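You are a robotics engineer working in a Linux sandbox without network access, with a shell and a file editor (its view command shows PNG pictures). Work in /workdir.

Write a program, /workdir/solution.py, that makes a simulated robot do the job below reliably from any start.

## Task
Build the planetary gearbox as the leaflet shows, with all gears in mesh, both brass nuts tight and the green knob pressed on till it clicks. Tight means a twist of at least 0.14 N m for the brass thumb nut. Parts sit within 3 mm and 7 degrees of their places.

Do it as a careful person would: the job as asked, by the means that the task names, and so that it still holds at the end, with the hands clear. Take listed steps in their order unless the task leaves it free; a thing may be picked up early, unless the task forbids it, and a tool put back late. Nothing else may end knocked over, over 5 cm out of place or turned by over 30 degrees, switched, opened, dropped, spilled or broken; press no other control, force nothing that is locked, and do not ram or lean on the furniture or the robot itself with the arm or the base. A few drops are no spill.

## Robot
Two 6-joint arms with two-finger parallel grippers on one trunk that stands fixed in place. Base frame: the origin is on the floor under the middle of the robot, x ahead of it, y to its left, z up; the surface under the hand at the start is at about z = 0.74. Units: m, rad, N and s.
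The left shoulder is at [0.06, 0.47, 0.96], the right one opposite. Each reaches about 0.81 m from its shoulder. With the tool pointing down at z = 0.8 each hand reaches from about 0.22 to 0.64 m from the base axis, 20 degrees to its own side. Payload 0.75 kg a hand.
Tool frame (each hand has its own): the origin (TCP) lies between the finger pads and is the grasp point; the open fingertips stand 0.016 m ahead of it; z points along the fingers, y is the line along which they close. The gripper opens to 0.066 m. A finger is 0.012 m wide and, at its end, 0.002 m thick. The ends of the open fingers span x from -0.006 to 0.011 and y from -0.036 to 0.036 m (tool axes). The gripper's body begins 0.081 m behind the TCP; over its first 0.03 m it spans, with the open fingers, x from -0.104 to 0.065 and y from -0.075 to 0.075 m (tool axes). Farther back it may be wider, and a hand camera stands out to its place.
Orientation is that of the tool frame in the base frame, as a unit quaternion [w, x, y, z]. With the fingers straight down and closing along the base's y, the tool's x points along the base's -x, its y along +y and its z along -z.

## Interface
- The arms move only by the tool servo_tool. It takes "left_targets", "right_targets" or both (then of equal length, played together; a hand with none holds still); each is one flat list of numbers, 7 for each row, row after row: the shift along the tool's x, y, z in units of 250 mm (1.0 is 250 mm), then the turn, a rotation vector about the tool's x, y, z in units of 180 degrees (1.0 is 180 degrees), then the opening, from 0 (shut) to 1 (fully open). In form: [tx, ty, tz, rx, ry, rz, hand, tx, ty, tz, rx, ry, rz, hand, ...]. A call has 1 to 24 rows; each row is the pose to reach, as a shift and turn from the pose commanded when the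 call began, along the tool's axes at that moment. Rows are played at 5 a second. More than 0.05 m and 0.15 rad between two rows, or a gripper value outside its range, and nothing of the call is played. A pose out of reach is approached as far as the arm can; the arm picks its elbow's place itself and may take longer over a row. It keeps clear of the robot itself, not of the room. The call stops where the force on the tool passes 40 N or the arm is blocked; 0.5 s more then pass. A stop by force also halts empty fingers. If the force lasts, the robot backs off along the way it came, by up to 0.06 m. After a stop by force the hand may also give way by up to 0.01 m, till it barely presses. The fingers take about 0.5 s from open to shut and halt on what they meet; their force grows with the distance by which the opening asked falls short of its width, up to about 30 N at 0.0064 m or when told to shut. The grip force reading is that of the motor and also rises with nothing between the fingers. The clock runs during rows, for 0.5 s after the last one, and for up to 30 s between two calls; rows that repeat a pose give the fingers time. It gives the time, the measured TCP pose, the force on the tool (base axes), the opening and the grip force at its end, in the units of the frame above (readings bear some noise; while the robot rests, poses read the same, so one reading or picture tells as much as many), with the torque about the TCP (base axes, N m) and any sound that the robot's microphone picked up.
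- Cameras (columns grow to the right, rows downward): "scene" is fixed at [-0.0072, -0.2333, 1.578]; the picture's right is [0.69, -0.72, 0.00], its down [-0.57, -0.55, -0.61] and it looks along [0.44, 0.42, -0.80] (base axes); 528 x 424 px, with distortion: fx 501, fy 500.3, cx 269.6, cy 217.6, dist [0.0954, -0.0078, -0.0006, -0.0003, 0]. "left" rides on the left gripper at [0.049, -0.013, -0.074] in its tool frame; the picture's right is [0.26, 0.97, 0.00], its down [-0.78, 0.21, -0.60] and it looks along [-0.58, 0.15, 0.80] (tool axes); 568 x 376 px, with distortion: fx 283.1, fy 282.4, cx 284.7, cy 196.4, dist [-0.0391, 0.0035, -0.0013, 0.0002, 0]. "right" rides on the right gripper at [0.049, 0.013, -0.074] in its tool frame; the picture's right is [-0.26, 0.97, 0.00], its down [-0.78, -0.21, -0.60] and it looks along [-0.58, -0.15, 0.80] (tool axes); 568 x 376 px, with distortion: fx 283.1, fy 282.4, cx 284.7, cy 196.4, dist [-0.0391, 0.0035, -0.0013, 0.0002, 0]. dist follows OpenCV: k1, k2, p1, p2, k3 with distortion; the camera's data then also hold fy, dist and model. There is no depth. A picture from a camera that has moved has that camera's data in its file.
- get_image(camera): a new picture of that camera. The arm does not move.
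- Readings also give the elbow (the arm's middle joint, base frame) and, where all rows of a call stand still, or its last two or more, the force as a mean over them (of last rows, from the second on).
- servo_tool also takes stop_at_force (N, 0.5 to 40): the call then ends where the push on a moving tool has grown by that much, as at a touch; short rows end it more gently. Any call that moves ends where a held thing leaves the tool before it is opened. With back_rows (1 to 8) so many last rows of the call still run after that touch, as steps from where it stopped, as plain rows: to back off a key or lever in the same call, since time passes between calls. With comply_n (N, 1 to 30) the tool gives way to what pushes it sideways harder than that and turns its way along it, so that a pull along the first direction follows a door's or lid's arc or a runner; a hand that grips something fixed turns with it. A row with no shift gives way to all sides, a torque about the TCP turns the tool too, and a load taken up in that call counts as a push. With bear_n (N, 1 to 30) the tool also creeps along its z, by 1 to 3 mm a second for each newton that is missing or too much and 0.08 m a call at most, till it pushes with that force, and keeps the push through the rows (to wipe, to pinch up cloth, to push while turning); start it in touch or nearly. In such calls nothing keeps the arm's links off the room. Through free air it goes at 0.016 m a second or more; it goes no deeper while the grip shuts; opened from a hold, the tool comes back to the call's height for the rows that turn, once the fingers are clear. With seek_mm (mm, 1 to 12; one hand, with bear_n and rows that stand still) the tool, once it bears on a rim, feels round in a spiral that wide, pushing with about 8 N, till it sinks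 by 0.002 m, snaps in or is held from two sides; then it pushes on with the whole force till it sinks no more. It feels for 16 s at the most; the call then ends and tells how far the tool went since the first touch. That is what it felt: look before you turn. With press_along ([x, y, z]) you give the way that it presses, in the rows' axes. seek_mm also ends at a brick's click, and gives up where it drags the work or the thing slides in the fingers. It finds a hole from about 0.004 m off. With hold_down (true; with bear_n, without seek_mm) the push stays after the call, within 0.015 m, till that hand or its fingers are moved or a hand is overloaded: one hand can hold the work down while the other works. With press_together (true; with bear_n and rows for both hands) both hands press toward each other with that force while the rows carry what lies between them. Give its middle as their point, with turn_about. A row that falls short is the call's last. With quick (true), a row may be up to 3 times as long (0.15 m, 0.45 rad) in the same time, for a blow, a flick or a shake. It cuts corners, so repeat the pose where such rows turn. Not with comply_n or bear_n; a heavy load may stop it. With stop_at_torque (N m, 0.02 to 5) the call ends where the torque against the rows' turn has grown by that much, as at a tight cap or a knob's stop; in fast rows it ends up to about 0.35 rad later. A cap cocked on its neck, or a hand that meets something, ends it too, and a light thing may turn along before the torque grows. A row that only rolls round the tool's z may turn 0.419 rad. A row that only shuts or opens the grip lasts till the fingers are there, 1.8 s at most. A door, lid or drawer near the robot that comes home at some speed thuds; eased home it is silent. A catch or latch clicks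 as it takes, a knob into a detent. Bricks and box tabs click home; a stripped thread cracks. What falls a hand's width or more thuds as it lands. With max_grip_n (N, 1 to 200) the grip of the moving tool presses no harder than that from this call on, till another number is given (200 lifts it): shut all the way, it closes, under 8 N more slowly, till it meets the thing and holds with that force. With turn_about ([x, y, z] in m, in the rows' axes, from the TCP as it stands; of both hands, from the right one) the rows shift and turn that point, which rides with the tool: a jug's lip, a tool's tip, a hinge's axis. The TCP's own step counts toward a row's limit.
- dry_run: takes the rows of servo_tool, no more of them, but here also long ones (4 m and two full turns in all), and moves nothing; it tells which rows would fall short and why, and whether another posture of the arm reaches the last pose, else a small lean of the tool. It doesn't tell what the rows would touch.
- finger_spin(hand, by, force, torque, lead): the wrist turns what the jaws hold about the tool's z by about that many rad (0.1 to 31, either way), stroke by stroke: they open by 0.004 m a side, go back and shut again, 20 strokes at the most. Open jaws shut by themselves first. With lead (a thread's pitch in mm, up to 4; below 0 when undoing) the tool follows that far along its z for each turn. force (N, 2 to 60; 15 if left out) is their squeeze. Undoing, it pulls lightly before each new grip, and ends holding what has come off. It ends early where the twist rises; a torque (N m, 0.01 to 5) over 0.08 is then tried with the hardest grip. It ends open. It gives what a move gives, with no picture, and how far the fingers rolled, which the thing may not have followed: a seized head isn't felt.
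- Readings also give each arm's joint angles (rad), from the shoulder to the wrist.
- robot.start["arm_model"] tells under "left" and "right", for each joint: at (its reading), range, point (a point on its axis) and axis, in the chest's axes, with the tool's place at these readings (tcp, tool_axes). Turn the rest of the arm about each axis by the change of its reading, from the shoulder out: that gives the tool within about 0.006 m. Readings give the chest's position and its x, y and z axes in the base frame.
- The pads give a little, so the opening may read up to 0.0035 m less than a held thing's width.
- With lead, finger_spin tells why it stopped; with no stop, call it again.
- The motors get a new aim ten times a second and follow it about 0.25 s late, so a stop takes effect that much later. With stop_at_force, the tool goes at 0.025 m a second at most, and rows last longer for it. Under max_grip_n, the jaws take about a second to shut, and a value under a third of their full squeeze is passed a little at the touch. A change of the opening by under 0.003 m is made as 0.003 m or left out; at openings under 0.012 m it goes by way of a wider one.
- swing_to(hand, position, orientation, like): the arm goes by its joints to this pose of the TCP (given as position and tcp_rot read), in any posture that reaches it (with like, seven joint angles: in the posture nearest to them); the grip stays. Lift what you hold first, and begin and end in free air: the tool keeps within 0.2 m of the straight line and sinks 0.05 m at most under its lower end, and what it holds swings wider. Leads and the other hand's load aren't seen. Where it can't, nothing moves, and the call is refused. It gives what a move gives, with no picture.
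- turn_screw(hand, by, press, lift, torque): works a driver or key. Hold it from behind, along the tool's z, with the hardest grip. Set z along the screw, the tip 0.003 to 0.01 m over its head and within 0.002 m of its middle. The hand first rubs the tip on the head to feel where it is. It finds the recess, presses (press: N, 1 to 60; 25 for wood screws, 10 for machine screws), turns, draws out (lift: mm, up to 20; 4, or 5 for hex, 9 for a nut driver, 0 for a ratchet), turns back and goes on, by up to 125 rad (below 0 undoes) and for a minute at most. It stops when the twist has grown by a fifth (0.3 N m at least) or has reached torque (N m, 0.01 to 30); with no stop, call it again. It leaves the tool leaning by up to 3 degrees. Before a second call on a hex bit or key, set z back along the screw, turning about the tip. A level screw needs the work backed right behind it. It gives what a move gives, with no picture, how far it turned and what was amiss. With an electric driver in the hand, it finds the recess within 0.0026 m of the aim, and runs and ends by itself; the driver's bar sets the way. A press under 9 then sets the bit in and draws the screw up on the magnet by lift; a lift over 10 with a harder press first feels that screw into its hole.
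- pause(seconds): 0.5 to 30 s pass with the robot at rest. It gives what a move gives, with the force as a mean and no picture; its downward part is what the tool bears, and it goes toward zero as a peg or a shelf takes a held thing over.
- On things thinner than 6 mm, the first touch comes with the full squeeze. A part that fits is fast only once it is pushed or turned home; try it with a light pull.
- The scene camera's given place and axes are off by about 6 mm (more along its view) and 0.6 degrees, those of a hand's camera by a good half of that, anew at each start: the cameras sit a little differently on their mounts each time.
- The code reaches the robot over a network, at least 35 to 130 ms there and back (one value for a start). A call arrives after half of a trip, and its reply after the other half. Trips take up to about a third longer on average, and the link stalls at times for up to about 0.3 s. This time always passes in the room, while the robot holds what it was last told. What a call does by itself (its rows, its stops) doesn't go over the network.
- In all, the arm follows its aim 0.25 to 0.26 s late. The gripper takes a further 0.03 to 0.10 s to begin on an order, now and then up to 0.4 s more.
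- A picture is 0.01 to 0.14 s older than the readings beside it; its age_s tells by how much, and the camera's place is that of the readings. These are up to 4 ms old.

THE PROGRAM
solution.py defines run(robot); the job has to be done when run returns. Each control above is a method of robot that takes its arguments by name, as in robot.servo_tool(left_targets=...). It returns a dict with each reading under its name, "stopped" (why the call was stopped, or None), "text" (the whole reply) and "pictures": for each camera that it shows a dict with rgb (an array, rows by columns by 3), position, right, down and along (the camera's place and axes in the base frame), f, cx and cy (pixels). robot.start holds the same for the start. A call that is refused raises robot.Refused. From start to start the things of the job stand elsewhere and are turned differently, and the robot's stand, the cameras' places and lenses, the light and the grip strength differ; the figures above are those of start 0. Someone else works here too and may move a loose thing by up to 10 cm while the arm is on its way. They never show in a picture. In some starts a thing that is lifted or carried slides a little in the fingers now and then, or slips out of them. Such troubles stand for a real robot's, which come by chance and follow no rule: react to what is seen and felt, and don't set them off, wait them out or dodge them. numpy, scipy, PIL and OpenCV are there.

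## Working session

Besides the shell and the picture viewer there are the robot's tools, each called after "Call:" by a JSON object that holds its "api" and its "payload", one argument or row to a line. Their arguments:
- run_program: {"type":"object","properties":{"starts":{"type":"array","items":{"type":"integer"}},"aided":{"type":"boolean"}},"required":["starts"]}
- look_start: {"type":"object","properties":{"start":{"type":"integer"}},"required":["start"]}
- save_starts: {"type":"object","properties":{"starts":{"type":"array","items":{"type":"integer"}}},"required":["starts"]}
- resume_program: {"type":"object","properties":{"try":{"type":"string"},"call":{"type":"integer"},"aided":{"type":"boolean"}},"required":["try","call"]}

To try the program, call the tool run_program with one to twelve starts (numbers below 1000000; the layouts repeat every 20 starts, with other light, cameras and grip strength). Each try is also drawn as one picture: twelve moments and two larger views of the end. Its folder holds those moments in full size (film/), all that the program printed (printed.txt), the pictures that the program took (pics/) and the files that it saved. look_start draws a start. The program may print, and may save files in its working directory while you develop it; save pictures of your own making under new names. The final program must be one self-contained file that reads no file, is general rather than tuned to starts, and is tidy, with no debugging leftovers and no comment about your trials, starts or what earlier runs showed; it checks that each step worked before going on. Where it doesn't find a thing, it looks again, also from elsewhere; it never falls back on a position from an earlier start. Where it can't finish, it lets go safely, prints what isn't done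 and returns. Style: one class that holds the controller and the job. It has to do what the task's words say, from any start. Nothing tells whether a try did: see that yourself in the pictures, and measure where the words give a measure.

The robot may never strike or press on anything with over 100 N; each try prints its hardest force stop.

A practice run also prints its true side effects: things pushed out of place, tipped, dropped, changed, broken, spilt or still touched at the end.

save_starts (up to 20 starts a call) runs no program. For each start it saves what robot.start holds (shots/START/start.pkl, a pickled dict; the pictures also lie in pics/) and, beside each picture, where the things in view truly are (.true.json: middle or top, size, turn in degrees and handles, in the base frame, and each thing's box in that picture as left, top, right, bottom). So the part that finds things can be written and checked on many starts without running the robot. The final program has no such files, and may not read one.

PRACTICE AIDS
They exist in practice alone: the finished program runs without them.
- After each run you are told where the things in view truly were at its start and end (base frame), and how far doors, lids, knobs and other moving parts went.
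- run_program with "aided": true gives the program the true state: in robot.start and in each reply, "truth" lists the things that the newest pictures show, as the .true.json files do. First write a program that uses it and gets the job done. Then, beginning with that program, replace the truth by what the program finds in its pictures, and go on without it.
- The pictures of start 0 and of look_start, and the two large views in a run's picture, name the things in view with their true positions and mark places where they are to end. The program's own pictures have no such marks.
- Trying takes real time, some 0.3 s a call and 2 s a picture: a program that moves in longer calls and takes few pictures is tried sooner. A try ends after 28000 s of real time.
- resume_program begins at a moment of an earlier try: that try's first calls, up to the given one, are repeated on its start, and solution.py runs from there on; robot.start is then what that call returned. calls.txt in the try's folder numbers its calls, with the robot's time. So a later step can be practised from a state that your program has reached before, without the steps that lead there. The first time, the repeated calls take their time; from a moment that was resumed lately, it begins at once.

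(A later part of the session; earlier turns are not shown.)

```bash
cd /workdir; cat src/a_math.py src/b_shape.py src/c_kit.py
```

```text
"""Assembles the planetary gearbox kit with two arms, guided by the hand cameras.

Lengths are in mm. The work frame has its origin on the top of the kit board, under the
middle of the housing, with x away from the robot and z up. Poses are 4 x 4 matrices.
"""
from types import SimpleNamespace as Record

import cv2
import numpy as np
from scipy.ndimage import binary_erosion
from scipy.spatial import ConvexHull
from scipy.spatial.transform import Rotation

DEG = np.pi / 180
UP = np.array([0.0, 0.0, 1.0])


# ---------------------------------------------------------------- poses

def unit(v):
    return v / (np.linalg.norm(v, axis=-1, keepdims=True) + 1e-12)


def wrap(angle, period=2 * np.pi):
    return (angle + period / 2) % period - period / 2


def pose(rotation=None, place=(0, 0, 0)):
    t = np.eye(4)
    if rotation is not None:
        t[:3, :3] = rotation
    t[:3, 3] = place
    return t


def shift(x=0.0, y=0.0, z=0.0):
    return pose(None, (x, y, z))


def turn(x=0.0, y=0.0, z=0.0):
    return pose(cv2.Rodrigues(np.array([x, y, z], float))[0])


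def inv(t):
    return pose(t[:3, :3].T, -t[:3, :3].T @ t[:3, 3])


def carry(t, points):
    return np.asarray(points) @ t[:3, :3].T + t[:3, 3]


def step(v):
    """The pose of a shift v[:3] and a rotation vector v[3:]."""
    return shift(*v[:3]) @ turn(*v[3:])


def gap(a, b):
    """The step that leads from pose a to pose b, in the axes of a."""
    d = inv(a) @ b
    return np.r_[d[:3, 3], Rotation.from_matrix(d[:3, :3]).as_rotvec()]


def lifted(t, height):
    return shift(z=height) @ t


def tilt(t):
    return np.arccos(np.clip(t[2, 2], -1, 1))


def heading(t):
    return np.arctan2(t[1, 0] - t[0, 1], t[0, 0] + t[1, 1])


# ---------------------------------------------------------------- shapes

def disc(radius, x=0.0, y=0.0):
    a = np.linspace(0, 2 * np.pi, max(32, int(4 * radius)), endpoint=False)
    return np.c_[x + radius * np.cos(a), y + radius * np.sin(a)]


def box(x0, x1, y0, y1):
    return np.array([[x0, y0], [x1, y0], [x1, y1], [x0, y1]], float)


def spun(outline, angle):
    return outline @ turn(z=angle)[:2, :2].T


def cogs(count, flank):
    """An outline with a lobe on the x axis; flank lists (radius, half width), inside first."""
    half = np.array([[np.sqrt(r * r - w * w), -w] for r, w in flank])
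    lobe = np.r_[half, half[::-1] * [1, -1]]
    return np.vstack([spun(lobe, 2 * np.pi * k / count) for k in range(count)])


def filled(shape, points, margin=0.0):
    """Which points (in the shape's frame) lie in it; the margin thickens it along z."""
    cell = shape.cell_of(points[..., 0], points[..., 1])
    z = points[..., 2]
    return (z >= shape.low.take(cell) - margin) & (z <= shape.top.take(cell) + margin)


def make_shape(layers, cell=0.25, spacing=0.8):
    """A solid of prisms (outline, z0, z1, paint, bevel); the paint None cuts the prism away.

    It is kept as a map of its lower and of its upper face, with points along its edges.
    """
    corners = np.vstack([layer[0] for layer in layers])
    solid = [layer for layer in layers if layer[3]]
    lo = np.r_[corners.min(0) - 1, min(layer[1] for layer in solid)]
    hi = np.r_[corners.max(0) + 1, max(layer[2] for layer in solid)]
    nx, ny = np.ceil((hi - lo)[:2] / cell).astype(int) + 1

    def cell_of(x, y):
        column = np.clip(((x - lo[0]) / cell + 0.5).astype(np.int32), 0, nx - 1)
        return np.clip(((y - lo[1]) / cell + 0.5).astype(np.int32), 0, ny - 1) * nx + column

    low, top = np.full((ny, nx), 1e3, np.float32), np.full((ny, nx), -1e3, np.float32)
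    paints = np.zeros((ny, nx), np.uint8)
    for outline, z0, z1, paint, _ in layers:
        mask = np.zeros((ny, nx), np.uint8)
        cv2.fillPoly(mask, [np.round((outline - lo[:2]) / cell * 16).astype(np.int32)], 1, shift=4)
        mask = mask > 0
        if paint:
            paints[mask & (top <= z1 + 0.01)] = list(PAINTS).index(paint)
            low[mask], top[mask] = np.minimum(low[mask], z0), np.maximum(top[mask], z1)
        else:
            from_top, from_below = mask & (top <= z1 + 0.01), mask & (low >= z0 - 0.01)
            top[from_top] = np.minimum(top[from_top], z0)
            low[from_below] = np.maximum(low[from_below], z1)
    shape = Record(lo=lo, hi=hi, low=low, top=top, paints=paints, cell_of=cell_of, walls=[])

    edges = []
    for index, (outline, z0, z1, paint, bevel) in enumerate(layers):
        sides = np.roll(outline, -1, 0) - outline
        outward = np.c_[unit(sides)[:, ::-1] * ([1, -1] if paint else [-1, 1]), np.zeros(len(sides))]
        shape.walls.append(Record(corners=outline, outward=outward, z0=z0 + bevel, z1=z1 - bevel,
                                  index=index))
        counts = np.maximum(1, np.round(np.linalg.norm(sides, axis=1) / spacing).astype(int))
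        side = np.repeat(np.arange(len(sides)), counts)
        along = np.concatenate([(np.arange(n) + 0.5) / n for n in counts])
        flat, normal = outline[side] + sides[side] * along[:, None], outward[side]
        for level, z in enumerate((z0, z1)):
            points = np.c_[flat, np.full(len(flat), z)]
            probes = [points + normal * a + UP * b for a in (-0.45, 0.45) for b in (-0.1, 0.1)]
            full = np.array([filled(shape, probe) for probe in probes])
            inner, outer = (paints.take(cell_of(*probes[k].T[:2])) for k in (0, 2))
            keep = (full.sum(0) % 2 == 1) | (full[0] & full[2] & ~full[1] & (inner != outer))
            cap = np.where(full[0] ^ full[2], 1.0, -1.0)[:, None] * UP
            cut = (full.sum(0) == 1)[:, None] * bevel
            edges.append(np.c_[points, np.cross(UP, normal), normal, cap, cut,
                               np.full(len(flat), 3 * index + level)][keep])
    shape.edges = np.vstack(edges)
    shape.middle = (lo + hi) / 2
    return shape


def surface_points(shape):
    """Points a millimetre apart all over a shape."""
    grid = np.stack(np.meshgrid(*(np.linspace(a, b, int(b - a) + 1) for a, b in zip(shape.lo, shape.hi))), -1)
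    full = filled(shape, grid, 0.01)
    return grid[full & ~binary_erosion(full)]


def outline_points(shape, eye):
    """Points on the edges and wall silhouettes that an eye (in the shape's frame) may see.

    Each row holds the place, the edge's direction, the wall's normal and the edge's number.
    """
    e = shape.edges
    view = unit(eye - e[:, :3])
    wall, cap = (e[:, 6:9] * view).sum(1), (e[:, 9:12] * view).sum(1)
    on_wall = np.where((wall > 0) & (cap > 0), 0.5, np.abs(cap) > np.abs(wall))
    places = e[:, :3] - e[:, 12:13] * (e[:, 9:12] * on_wall[:, None] + e[:, 6:9] * (1 - on_wall[:, None]))
    rows = [np.c_[places, e[:, 3:9], e[:, 13]]]
    for w in shape.walls:
        levels = np.arange(w.z0 + 0.5, w.z1 - 0.4, 0.8)
        facing = ((eye[:2] - w.corners) * w.outward[:, :2]).sum(1) > 0
        at = np.flatnonzero(facing != np.roll(facing, 1))
        if len(levels) and len(at):
            k = np.repeat(at, len(levels))
            normal = unit(w.outward[k] + w.outward[k - 1])
            points = np.c_[w.corners[k], np.tile(levels, len(at))]
            keep = filled(shape, points - 0.4 * normal) & ~filled(shape, points + 0.5 * normal)
            rows.append(np.c_[points, np.tile(UP, (len(k), 1)), normal,
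                              np.full(len(k), 3 * w.index + 2)][keep])
    return np.vstack(rows)


# ---------------------------------------------------------------- the kit

TABLE = -12.0
PAINTS = {"table": (112, 113, 118), "finger": (32, 30, 29), "wood": (175, 160, 140),
          "label": (230, 220, 209), "black": (60, 58, 58), "grey": (135, 132, 131),
          "white": (208, 197, 186), "orange": (195, 103, 58), "teal": (52, 135, 130),
          "yellow": (178, 146, 40), "green": (72, 143, 70), "plate": (150, 144, 146),
          "brass": (170, 133, 58), "steel": (125, 120, 118)}
COLOURS = np.array(list(PAINTS.values()), float)
MIRRORS = np.array([name in ("brass", "steel") for name in PAINTS])
SIDES = (-1, 1)
THIRDS = (0, 120 * DEG, 240 * DEG)
STUD, ORBIT = 62.0, 30.0


def ears(z0, z1, paint):
    return [(outline, z0, z1, paint, 0) for s in SIDES
            for outline in (disc(9.5, 0, s * STUD), box(-9, 9, *sorted((s * 50, s * STUD))))]


def board_layers():
    layers = [(box(-129.8, 129.8, -319.7, 319.7), TABLE, 0, "wood", 0),
              (box(-125, -111, -65, 65), -1, 0, "label", 0)]
    layers += [(box(*sorted((a * x0, a * 62.7)), *sorted((b * y0, b * 81.5))), 0, 5, "orange", 0)
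               for a in SIDES for b in SIDES for x0, y0 in ((56, 59.1), (40.1, 75))]
    for x, y, radius, height in ((-100, 105, 9, 8), (-100, 145, 9, 8), (-100, 185, 9, 8),
                                 (-70, 255, 15, 9), (-35, -285, 12, 9)):
        layers += [(disc(radius, x, y), 0, height, "grey", 0), (disc(5.55, x, y), 0, height, None, 0)]
    return layers


def housing_layers():
    layers = [(box(-55.8, 55.8, -74.7, 74.7), 0, 6, "plate", 0)] + ears(6, 24, "black")
    for outer, inner, height in ((54, 47.25, 24), (38.9, 34.65, 14), (17.9, 13.4, 11)):
        layers += [(disc(outer), 6, height, "black", 0), (disc(inner), 6, height, None, 0),
                   (disc(inner), 0, 6, "plate", 0)]
    return layers + [(disc(2.8, 0, s * STUD), 24, 54, "steel", 1) for s in SIDES]


def part_layers():
    gear = cogs(12, [(12.1, 2.1), (15, 1.2), (17.2, 0.6)])
    gaps = spun(cogs(36, [(43.3, 3.1), (45, 2.8), (48, 0.8)]), 5 * DEG)
    arms = [(spun(outline, a), 7, 17, "teal", 0)
            for a in THIRDS for outline in (box(0, 26, -8, 8), disc(9, ORBIT))]
    spokes = [(spun(box(-6, 6, -48, 48), a), 3, 9, "white", 0) for a in (0, 90 * DEG)]
    return {
        "bearing": [(disc(13), 0, 8, "steel", 0.4), (disc(12.2), 0, 8, "plate", 0),
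                    (disc(11.1), 0, 8, "black", 0), (disc(7.15), 0, 8, "plate", 0),
                    (disc(5.4), 0, 8, None, 0)],
        "carrier": [(disc(5), 0, 7, "teal", 0.7), (disc(12), 7, 17, "teal", 0)] + arms
        + [(spun(disc(5.2, ORBIT), a), 9, 17, None, 0.7) for a in THIRDS]
        + [(disc(4.85), 9.5, 17, None, 0.7)],
        "axle": [(disc(5), 0, 24, "steel", 1)],
        "planet": [(gear, 0, 14, "orange", 0.4), (disc(5.2), 0, 14, None, 0.6)],
        "ring": [(disc(54.1), 0, 14, "grey", 0)] + ears(0, 14, "grey") + [(gaps, 0, 14, None, 0.3)]
        + [(disc(3.1, 0, s * STUD), 0, 14, None, 0.7) for s in SIDES],
        "sun": [(disc(4.5), 0, 7, "yellow", 0.7), (gear, 7, 21, "yellow", 0.4),
                (disc(6), 21, 35.5, "yellow", 0.3), (disc(4), 35.5, 46, "yellow", 0.7)],
        "cover": [(disc(54), 0, 9, "white", 0), (disc(47), 0, 9, None, 0)] + ears(0, 9, "white") + spokes
        + [(disc(13.1), 2, 13, "white", 0.3), (disc(6.25), 2, 13, None, 0.7)]
        + [(disc(3.1, 0, s * STUD), 0, 9, None, 0.7) for s in SIDES],
        "nut": [(disc(6.9), 0, 4, "brass", 0.3), (disc(10.25), 4, 13, "brass", 0.7),
                (disc(3.1), 0, 13, None, 0.5)],
        "knob": [(disc(15.6), 0, 14, "green", 1.1), (disc(4), 0, 11, None, 0.5)],
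        # A lying axle mirrors the table, and shows only as the image of the lamps in it.
        "streak": [(box(0, 1, -4, 4), 0, 24, "black", 0), (disc(1.4, 2.4), 1, 23, "label", 0)],
    }
```

```bash
cd /workdir; cat src/d_see.py src/e_hand.py src/e_kin.py src/e_land.py
```

```text
# ---------------------------------------------------------------- seeing

def make_view(picture):
    image = picture["rgb"].astype(np.float32)
    rotation = np.array([picture["right"], picture["down"], picture["along"]], float).T
    return Record(image=cv2.GaussianBlur(image, (0, 0), 0.6), gain=np.ones(3), fingers=[],
                  size=np.array(image.shape[1::-1]), dist=np.array(picture["dist"], float),
                  focal=np.array([picture["f"], picture["fy"]]),
                  centre=np.array([picture["cx"], picture["cy"]]),
                  pose=pose(Rotation.from_matrix(rotation).as_matrix(),
                            1000 * np.array(picture["position"])))


def distort(view, flat):
    k1, k2, p1, p2 = view.dist[:4]
    x, y = flat[..., 0], flat[..., 1]
    r2 = np.minimum(x * x + y * y, 3.0)
    scale = 1 + k1 * r2 + k2 * r2 * r2
    return np.stack([x * scale + 2 * p1 * x * y + p2 * (r2 + 2 * x * x),
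                     y * scale + p1 * (r2 + 2 * y * y) + 2 * p2 * x * y], -1)


def project(view, points):
    """Pixels of points in the camera's frame."""
    return distort(view, points[..., :2] / np.maximum(points[..., 2:], 1.0)) * view.focal + view.centre


def pixels_of(view, points):
    """Pixels of points in the work frame."""
    return project(view, carry(inv(view.pose), points))


def rays(view, pixels):
    """Directions in the work frame through these pixels."""
    seen = (np.asarray(pixels, float) - view.centre) / view.focal
    flat = seen.copy()
    for _ in range(4):
        flat += seen - distort(view, flat)
    return unit(np.concatenate([flat, np.ones_like(flat[..., :1])], -1)) @ view.pose[:3, :3].T


def inside(view, pixels, margin=3):
    return ((pixels > margin) & (pixels < view.size - 1 - margin)).all(-1)


def sample(image, pixels):
    pixels = pixels.astype(np.float32)
    return cv2.remap(image, pixels[..., 0], pixels[..., 1], cv2.INTER_LINEAR,
                     borderMode=cv2.BORDER_REPLICATE)


def finger_depth(view, directions):
    """How far these rays go before they meet a finger."""
    local = directions @ view.pose[:3, :3]
    depth = np.full(len(local), np.inf)
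    for planes in view.fingers:
        rate = local @ planes[:, :3].T + 1e-12
        reach = -planes[:, 3] / rate
        enter = np.where(rate < 0, reach, 0).max(1)
        depth = np.where(enter < np.where(rate > 0, reach, depth[:, None]).min(1),
                         np.minimum(enter, depth), depth)
    return depth


def cast(view, directions, scene):
    """What these rays meet: its distance, its place in the scene list, its paint and its light."""
    eye = view.pose[:3, 3]
    depth = np.where(directions[:, 2] < -0.01, (TABLE - eye[2]) / np.minimum(directions[:, 2], -0.01), 5e3)
    owner = np.full(len(depth), -1)
    paint, light = np.zeros(len(depth), int), np.ones(len(depth))
    for index, body in enumerate(scene):
        shape = body.shape
        o, d = carry(inv(body.pose), eye), directions @ body.pose[:3, :3] + 1e-9
        a, b = (shape.lo - 0.1 - o) / d, (shape.hi + 0.1 - o) / d
        near, far = np.maximum(np.minimum(a, b).max(1), 0), np.minimum(np.maximum(a, b).min(1), depth)
        k = np.flatnonzero(far > near)
        if not len(k):
            continue
        count = min(int((far - near)[k].max() / 0.6) + 3, 110)
        t = (near[k, None] + (far - near)[k, None] * np.linspace(0, 1, count)).astype(np.float32)
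        o, d = o.astype(np.float32), d[k].astype(np.float32)
        cell = shape.cell_of(o[0] + d[:, :1] * t, o[1] + d[:, 1:2] * t)
        z = o[2] + d[:, 2:] * t
        low, top = shape.low.take(cell), shape.top.take(cell)
        full = (z >= low) & (z <= top)
        row = np.flatnonzero(full.any(1))
        first = full[row].argmax(1)
        before = z[row, np.maximum(first - 1, 0)]
        rise = body.pose[2, 2]
        wall = 0.9 * np.sqrt(max(0.0, 1 - rise * rise))
        facing = np.where(before > top[row, first], rise, np.where(before < low[row, first], -rise, wall))
        k = k[row]
        depth[k], owner[k] = t[row, first], index
        paint[k], light[k] = shape.paints.take(cell[row, first]), 0.58 + 0.42 * facing
    finger = finger_depth(view, directions)
    hidden = finger < depth
    depth[hidden], owner[hidden], paint[hidden] = finger[hidden], -2, 1
    return depth, owner, paint, light


def hue(colours):
    return colours / (colours.sum(-1, keepdims=True) + 45) - colours.mean(-1, keepdims=True) / (
        colours.sum(-1, keepdims=True) + 45)


def expected_edges(view, body, scene, most=500):
    """The edges of a body that the view should show, with the colours on their two sides."""
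    local = inv(view.pose) @ body.pose
    rows = outline_points(body.shape, inv(local)[:3, 3])
    points = carry(local, rows[:, :3])
    uv = project(view, points)
    keep = (points[:, 2] > 15) & inside(view, uv, 4)
    rows, points, uv = rows[keep], points[keep], uv[keep]
    along = unit(project(view, points + 0.1 * rows[:, 3:6] @ local[:3, :3].T) - uv)
    normal = along[:, ::-1] * [1, -1]
    grid = 2.5
    while True:
        key = (uv // grid) @ [1, 1000] + 1e6 * rows[:, 9]
        k = np.unique(key, return_index=True)[1]
        if len(k) <= 1.8 * most:
            break
        grid *= 1.4
    rows, points, uv, normal = rows[k], points[k], uv[k], normal[k]
    distance = np.linalg.norm(points, axis=1)
    directions = rays(view, np.r_[uv - 1.2 * normal, uv + 1.2 * normal])
    depth, owner, paint, light = (a.reshape(2, -1) for a in cast(view, directions, scene))
    slack = 1.2 + 5 * distance / view.focal[0]
    own = owner == next(i for i, other in enumerate(scene) if other is body)
    seen = ((depth > distance - 1.5 * slack).all(0) & (owner != -2).all(0)
            & (own & (depth < distance + 2 * slack)).any(0))
    colours = COLOURS[paint] * light[..., None] * view.gain
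    mirror = MIRRORS[paint].any(0)
    seen &= mirror & (paint[0] != paint[1]) | (np.abs(colours[1] - colours[0]).max(1) > 6)
    return Record(view=view, body=body, points=rows[seen, :3], wall=rows[seen, 6:9], number=rows[seen, 9],
                  uv=uv[seen], normal=normal[seen], colours=colours[:, seen], mirror=mirror[seen],
                  own=own[:, seen], paint=paint[:, seen])


def edge_filter(edges):
    """For each edge, the colour weights that give 1 for the expected step across it."""
    change = edges.colours[1] - edges.colours[0]
    mean = unit(edges.colours.sum(0))
    weights = change - 0.85 * mean * (change * mean).sum(1, keepdims=True)
    return weights / ((weights * change).sum(1, keepdims=True) + 12)


def find_edges(edges, reach):
    """Looks across each expected edge and notes the likeliest steps of colour."""
    steps = np.arange(-reach - 2, reach + 2.01, 0.5)
    line = sample(edges.view.image, edges.uv[:, None] + edges.normal[:, None] * steps[:, None])
    change = line[:, 4:] - line[:, :-4]
    answer = np.einsum("nsc,nc->ns", change, edge_filter(edges))
    plain = edges.mirror & (np.abs(hue(edges.colours / edges.view.gain)).max((0, 2)) < 0.06)
    answer[plain] = np.linalg.norm(change[plain], axis=2) / 60
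    left, mid, right = answer[:, 1:-3], answer[:, 2:-2], answer[:, 3:-1]
    strong = np.linalg.norm(change[:, 2:-2], axis=2)
    weight = np.where((mid >= left) & (mid > right) & (mid > 0),
                      mid * mid / (mid * mid + 0.04) * strong ** 2 / (strong ** 2 + 25), 0)
    for side, colours in enumerate((line[:, :-8], line[:, 8:])):
        wanted = hue(edges.colours[side] / edges.view.gain)[:, None]
        allowed = 0.035 + 0.5 * np.linalg.norm(wanted, axis=2) + 0.04 * MIRRORS[edges.paint[side], None]
        off = np.linalg.norm(hue(colours / edges.view.gain) - wanted, axis=2) / allowed
        floor = np.where(edges.own[side], 0.02, 0.3)[:, None]
        weight *= floor + (1 - floor) / (1 + off ** 4)
    best = np.argsort(-weight, 1)[:, :4]
    place = steps[4:-4] + 0.25 * (right - left) / np.maximum(2 * mid - left - right, 1e-6)
    edges.weight = np.take_along_axis(weight, best, 1)
    edges.found = np.clip(np.take_along_axis(place, best, 1), -reach - 1, reach + 1)
    return edges


def pixel_slopes(view, points, normal):
    """How far the pixels of points in the camera's frame go along the normals, for small steps."""
    slope = normal * view.focal / points[:, 2:]
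    slope = np.c_[slope, -(slope * points[:, :2]).sum(1) / points[:, 2]]
    return np.c_[slope, np.cross(points, slope)]


def edge_misfit(edges, sigma):
    """How far each edge lies from what was found, the trust in that, and how poses change it."""
    view = edges.view
    local = inv(view.pose) @ edges.body.pose
    points = carry(local, edges.points)
    off = edges.found - ((project(view, points) - edges.uv) * edges.normal).sum(1, keepdims=True)
    share = edges.weight * np.exp(-0.5 * (off / sigma) ** 2)
    total = share.sum(1)
    trust = total / (total + 0.15) * edges.weight.max(1)
    slopes = pixel_slopes(view, points, edges.normal)
    own = slopes[:, :3] @ local[:3, :3]
    return (share * off).sum(1) / (total + 1e-9), trust, -slopes, np.c_[own, np.cross(edges.points, own)]


def agreement(edges):
    """The share of the expected edges that the picture shows within a pixel."""
    if not len(edges.uv):
        return 0.0
    points = carry(inv(edges.view.pose) @ edges.body.pose, edges.points)
    off = edges.found - ((project(edges.view, points) - edges.uv) * edges.normal).sum(1, keepdims=True)
    return float((edges.weight * np.exp(-0.5 * off ** 2)).max(1).sum() / (len(off) + 3))


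def fit(views, bodies, scene, free, spread, reaches=(7, 3), most=500):
    """Moves the free cameras and bodies, within their spread, onto the edges in the pictures.

    Returns the pull on them (their steps are spread @ pull), its information, and the edges.
    """
    start = [thing.pose for thing in free]
    slot = {id(thing): 6 * i for i, thing in enumerate(free)}
    size = 6 * len(free)
    moved, pull, info, sets = np.zeros(size), np.zeros(size), np.zeros((size, size)), []
    for reach in reaches:
        sets = [expected_edges(view, body, scene, most) for view in views for body in bodies]
        sets = [find_edges(edges, reach) for edges in sets if len(edges.uv) >= 6]
        for sigma in np.geomspace(0.6 * reach, max(0.7, 0.2 * reach), 5):
            info, pull = np.zeros((size, size)), np.zeros(size)
            for edges in sets:
                off, trust, by_camera, by_body = edge_misfit(edges, sigma)
                slopes = np.zeros((len(off), size))
                for thing, columns in ((edges.view, by_camera), (edges.body, by_body)):
                    if id(thing) in slot:
                        slopes[:, slot[id(thing)]:slot[id(thing)] + 6] = columns
                trust = trust / (0.5 * sigma) ** 2 / (1 + trust.sum() / 40)
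                info += slopes.T @ (slopes * trust[:, None])
                pull += slopes.T @ (trust * off)
            pull = np.linalg.solve(np.eye(size) + info @ spread, pull + info @ moved)
            moved = spread @ pull
            for i, thing in enumerate(free):
                thing.pose = start[i] @ step(moved[6 * i:6 * i + 6])
    return pull, info, sets


def edge_answers(sets, softness, moved):
    """How well a picture's slopes follow the expected edges, for each way of moving these.

    moved(points, pixels) gives the moved edges' pixels, one row for each edge.
    """
    view = sets[0].view
    points = np.vstack([carry(e.body.pose, e.points) for e in sets])
    uv, normal = (np.vstack([getattr(e, name) for e in sets]) for name in ("uv", "normal"))
    weights = np.vstack([edge_filter(e) for e in sets])
    soft = cv2.GaussianBlur(view.image, (0, 0), softness)
    slopes = [cv2.Sobel(soft, -1, *d) / 2.5 for d in ((1, 0), (0, 1))]
    chosen, total = np.linspace(0, len(uv) - 1, min(len(uv), 260)).astype(int), 0
    for k in np.array_split(chosen, 8):
        where = moved(points[k], uv[k])
        answer = sum(np.einsum("nsc,nc->ns", sample(slopes[a], where), weights[k] * normal[k, a, None])
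                     for a in (0, 1))
        total = total + (np.clip(answer, -0.2, 0.5) * inside(view, where)).sum(0)
    return total / len(chosen)


def best_slide(sets, reach, stride):
    """The slide of the picture, in pixels, that lays the most expected edges on real ones."""
    line = np.arange(-reach, reach + 0.01, stride)
    slides = np.stack(np.meshgrid(line, line), -1).reshape(-1, 2)
    return slides[edge_answers(sets, 0.7 * stride, lambda _, uv: uv[:, None] + slides).argmax()]


def sweep(sets, offsets, softness):
    """How well the bodies' edges lie on real ones when the bodies are shifted by these offsets."""
    return edge_answers(sets, softness, lambda points, _: pixels_of(sets[0].view, points[:, None] + offsets))


# ---------------------------------------------------------------- the hand

# The hand frame has the tool's axes and its origin midway between the fingertips.
WIDE = 66.0
FINGER = (
    [(x, y, 0) for x in (-4.8, 4.8) for y in (-0.2, 2.2)]
    + [(-38, 9.3, -88), (-38, 38, -88), (17, 6.2, -57), (16.3, 28, -57)],
    [(x, y, z) for x, z in ((19, -56), (24, -61), (25, -68), (23, -73), (16, -77), (14, -95),
                            (-20, -95), (0, -56)) for y in (-0.108 * z, 26)],
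)
PALM = [(x, y, z) for x in (-104, 68) for y in (-75, 75) for z in (-97, -130)]
CAMERA = [(x, y, z) for x, z in ((32, -76), (70, -104)) for y in (-36, 36)] + [(32, 0, -104)]


def finger_planes(mount, opening):
    """The fingers as convex bodies in the frame of a camera with this pose in the hand."""
    return [ConvexHull(carry(inv(mount), (np.array(piece) + [0, opening / 2, 0]) * [1, side, 1])).equations
            for piece in FINGER for side in SIDES]


def finger_lines(opening, camera_y):
    """Points on the fingers' straight edges that a hand camera sees against the work.

    Each row holds the place, the edge's direction and a place inside the finger.
    """
    front, back = (4.75, -0.3, 0), (-4.75, -0.3, 0)
    rows = []
    for side in SIDES:
        lines = [((4.75, 2.1, 0), (17, 29.5, -61), 0.06, 0.55, 16)]
        if opening / 2 > side * camera_y + 6:
            lines += [(front, back, 0.2, 0.8, 5), (back, (-27.7, 6.2, -61), 0.05, 0.9, 16)]
        elif opening / 2 < side * camera_y - 2:
            lines += [(front, (17, 6.2, -61), 0.06, 0.4, 16)]
        for a, b, first, last, count in lines:
            a, b, core = ((np.array(p) + [0, opening / 2, 0]) * [1, side, 1] for p in (a, b, (3, 4, -26)))
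            rows += [np.r_[a + t * (b - a), unit(b - a), core] for t in np.linspace(first, last, count)]
    return np.array(rows)


def fit_mount(views, mount):
    """The camera's pose in the hand, from where the fingers' edges lie in its pictures."""
    moved = np.zeros(6)
    prior = np.diag(np.array([4, 4, 5, 0.006, 0.006, 0.006]) ** -2)
    for reach in (36, 26, 18, 12, 6, 6, 3, 3, 3):
        info, pull = prior.copy(), -prior @ moved
        back = inv(mount @ step(moved))
        for view in views:
            rows = finger_lines(view.opening, mount[1, 3])
            points = carry(back, rows[:, :3])
            uv = project(view, points)
            normal = unit(project(view, carry(back, rows[:, :3] + 0.1 * rows[:, 3:6])) - uv)[:, ::-1] * [1, -1]
            normal *= np.sign(((uv - project(view, carry(back, rows[:, 6:]))) * normal).sum(1))[:, None]
            steps = np.arange(-reach - 1, reach + 1.01, 0.25)
            line = sample(view.image, uv[:, None] + normal[:, None] * steps[:, None]).mean(2)
            dark = 0.5 * np.median(view.image) + 12
            rise = (line[:, 8:] - line[:, :-8]) * (line[:, :-8] < dark)
            off = steps[4:-4][rise.argmax(1)]
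            trust = (rise.max(1) > 0.35 * dark) * inside(view, uv) / (1 + (off / (0.35 * reach)) ** 2)
            slopes = -pixel_slopes(view, points, normal)
            info += slopes.T @ (slopes * trust[:, None])
            pull += slopes.T @ (trust * off)
        moved += np.linalg.solve(info, pull)
    return mount @ step(moved)


def thinned(points, spacing):
    return points[np.unique(np.round(points / spacing) @ [1, 1e3, 1e6], return_index=True)[1]]


def skin(corners, spacing):
    """Points all over a convex body."""
    corners = np.array(corners, float)
    t = np.linspace(0, 1, 90)
    u, v = (a.ravel() for a in np.meshgrid(t, t))
    weights = np.c_[u, v, 1 - u - v][u + v <= 1]
    faces = [weights @ corners[face] for face in ConvexHull(corners).simplices]
    return thinned(np.vstack([corners] + faces), spacing)


TIP_SKIN = skin(FINGER[0], 2.6)
TIP_SKIN = TIP_SKIN[TIP_SKIN[:, 2] > -30]
FINGER_SKIN = np.vstack([skin(piece, 11) for piece in FINGER])
FINGER_SKIN = FINGER_SKIN[FINGER_SKIN[:, 2] <= -30]
PALM_SKIN = np.vstack([skin(PALM, 16), skin(CAMERA, 16)])
PALM_SKIN = PALM_SKIN[(PALM_SKIN[:, 2] > -105) | (np.abs(PALM_SKIN[:, 0] + 18) > 80)]


def hand_skin(opening):
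    """Points on the fingertips, and points on the rest of the hand."""
    tips, fingers = (np.vstack([(points + [0, opening / 2, 0]) * [1, side, 1] for side in SIDES])
                     for points in (TIP_SKIN, FINGER_SKIN))
    return tips, np.vstack([fingers, PALM_SKIN])


# ---------------------------------------------------------------- the arm

UPPER, FOREARM, WRIST = np.array([59.55, 0.0, 300.0]), 300.0, 200.0
TIP = shift(2.3, 0, 15.2)
DOWN = turn(y=np.pi)
JOINT_LOW = np.array([-2.6, -1.2, 0.42, -2.2, 0.35, -2.9])
JOINT_HIGH = np.array([2.6, 1.14, 2.55, 2.2, 2.05, 2.9])
JOINT_EASE = np.array([0.2, 0.15, 0.35, 0.3, 0.4, 0.12])
STIFFNESS = 1000 * np.array([43, 265, 227, 10.4, 37, 10.4])


def about(axis, angles):
    """A stack of poses that turn about one axis."""
    angles = np.asarray(angles, float)
    t = np.tile(np.eye(4), angles.shape + (1, 1))
    i, j = (axis + 1) % 3, (axis + 2) % 3
    t[..., i, i] = t[..., j, j] = np.cos(angles)
    t[..., j, i], t[..., i, j] = np.sin(angles), -np.sin(angles)
    return t


def forward(q):
    """The tool's pose from the shoulder, for joint angles in the right arm's sense."""
    q = np.moveaxis(np.asarray(q, float), -1, 0)
    return (about(2, q[0]) @ about(1, q[1]) @ shift(*UPPER) @ about(1, q[2]) @ shift(z=FOREARM)
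            @ about(2, q[3]) @ about(1, q[4]) @ about(2, q[5]) @ shift(z=WRIST))


def backward(tool):
    """The joint angles for tool poses; beyond its reach the arm comes out stretched."""
    x, y, z = np.moveaxis(tool[..., :3, 3] - WRIST * tool[..., :3, 2], -1, 0)
    upper, kink = np.linalg.norm(UPPER), np.arctan2(UPPER[0], UPPER[2])
    d = np.clip(np.sqrt(x * x + y * y + z * z), 60, upper + FOREARM - 0.8)
    waist = np.arctan2(y, x)
    shoulder = (np.arctan2(np.hypot(x, y), z) - kink
                - np.arccos((upper ** 2 + d * d - FOREARM ** 2) / (2 * upper * d)))
    elbow = np.arccos((d * d - upper ** 2 - FOREARM ** 2) / (2 * upper * FOREARM)) + kink
    m = about(1, -shoulder - elbow) @ about(2, -waist) @ tool
    return np.stack([waist, shoulder, elbow, np.arctan2(m[..., 1, 2], m[..., 0, 2]),
                     np.arccos(np.clip(m[..., 2, 2], -1, 1)),
                     np.arctan2(m[..., 2, 1], -m[..., 2, 0])], -1)


def jacobian(q):
    """The step of the hand, in its own axes, for each radian of each joint."""
    d = inv(forward(q) @ TIP) @ forward(q + 1e-5 * np.eye(6)) @ TIP
    return np.array([d[:, 0, 3], d[:, 1, 3], d[:, 2, 3], d[:, 2, 1], d[:, 0, 2], d[:, 1, 0]]) / 1e-5


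def strain(q):
    """A cost for postures near the ends of the joints' ranges, infinite beyond them."""
    room = np.minimum(q - JOINT_LOW, JOINT_HIGH - q)
    return np.where(room.min(-1) < 0, np.inf, (np.clip(1 - room / JOINT_EASE, 0, 1) ** 2).sum(-1))


def straight(a, b, stride=12.0, twist=0.1):
    """Poses along the straight way from a to b, without a."""
    d = gap(a, b)
    count = int(max(np.linalg.norm(d[:3]) / stride, np.linalg.norm(d[3:]) / twist)) + 1
    return np.array([a @ step(d * k / count) for k in range(1, count + 1)])


def slack(q):
    """How far each joint's aim leads the joint when it moves down (row 0) or up (row 1) in angle."""
    forearm = 3.6 * np.sin(q[1] + q[2])
    load = forearm + 6.6 * np.sin(q[1] + 0.2)
    return 1e-3 * np.array([[-3.5, -12 - 4.7 * load, -4 - 3 * forearm, -3, -6, -3],
                            [3.5, 8 - 1.8 * load, 7 - forearm, 3, 4, 3]])


def adjoint(t):
    """Takes a small step in the frame of a parent to the frame that has the pose t in it."""
    r = t[:3, :3].T
    return np.block([[r, r @ np.cross(np.eye(3), -t[:3, 3])], [np.zeros((3, 3)), r]])




# ---------------------------------------------------------------- the terrain

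GROUND_X, GROUND_Y = np.arange(-340, 341), np.arange(-700, 701)
LEAFLET = 148


def ground_cell(points):
    column = np.clip((points[..., 0] - GROUND_X[0] + 0.5).astype(np.int32), 0, len(GROUND_X) - 1)
    row = np.clip((points[..., 1] - GROUND_Y[0] + 0.5).astype(np.int32), 0, len(GROUND_Y) - 1)
    return row * len(GROUND_X) + column


def bare_ground(board):
    """The heights of the table, the board and the leaflet that leans behind it."""
    x, y = np.meshgrid(GROUND_X, GROUND_Y)
    leaflet = np.clip(1.75 * (x - LEAFLET), TABLE, 265)
    return np.maximum(board.top.take(board.cell_of(x, y)), leaflet).astype(np.float32)


def widened(height, radius):
    return cv2.dilate(height, cv2.getStructuringElement(cv2.MORPH_ELLIPSE, (2 * radius + 1,) * 2))


def clearance(poses, points, height):
    """For each pose, how far the lowest of these points stays above the terrain."""
    poses = poses.astype(np.float32)
    placed = points.astype(np.float32) @ poses[..., :3, :3].swapaxes(-1, -2) + poses[..., None, :3, 3]
    return (placed[..., 2] - height.take(ground_cell(placed))).min(-1)
```

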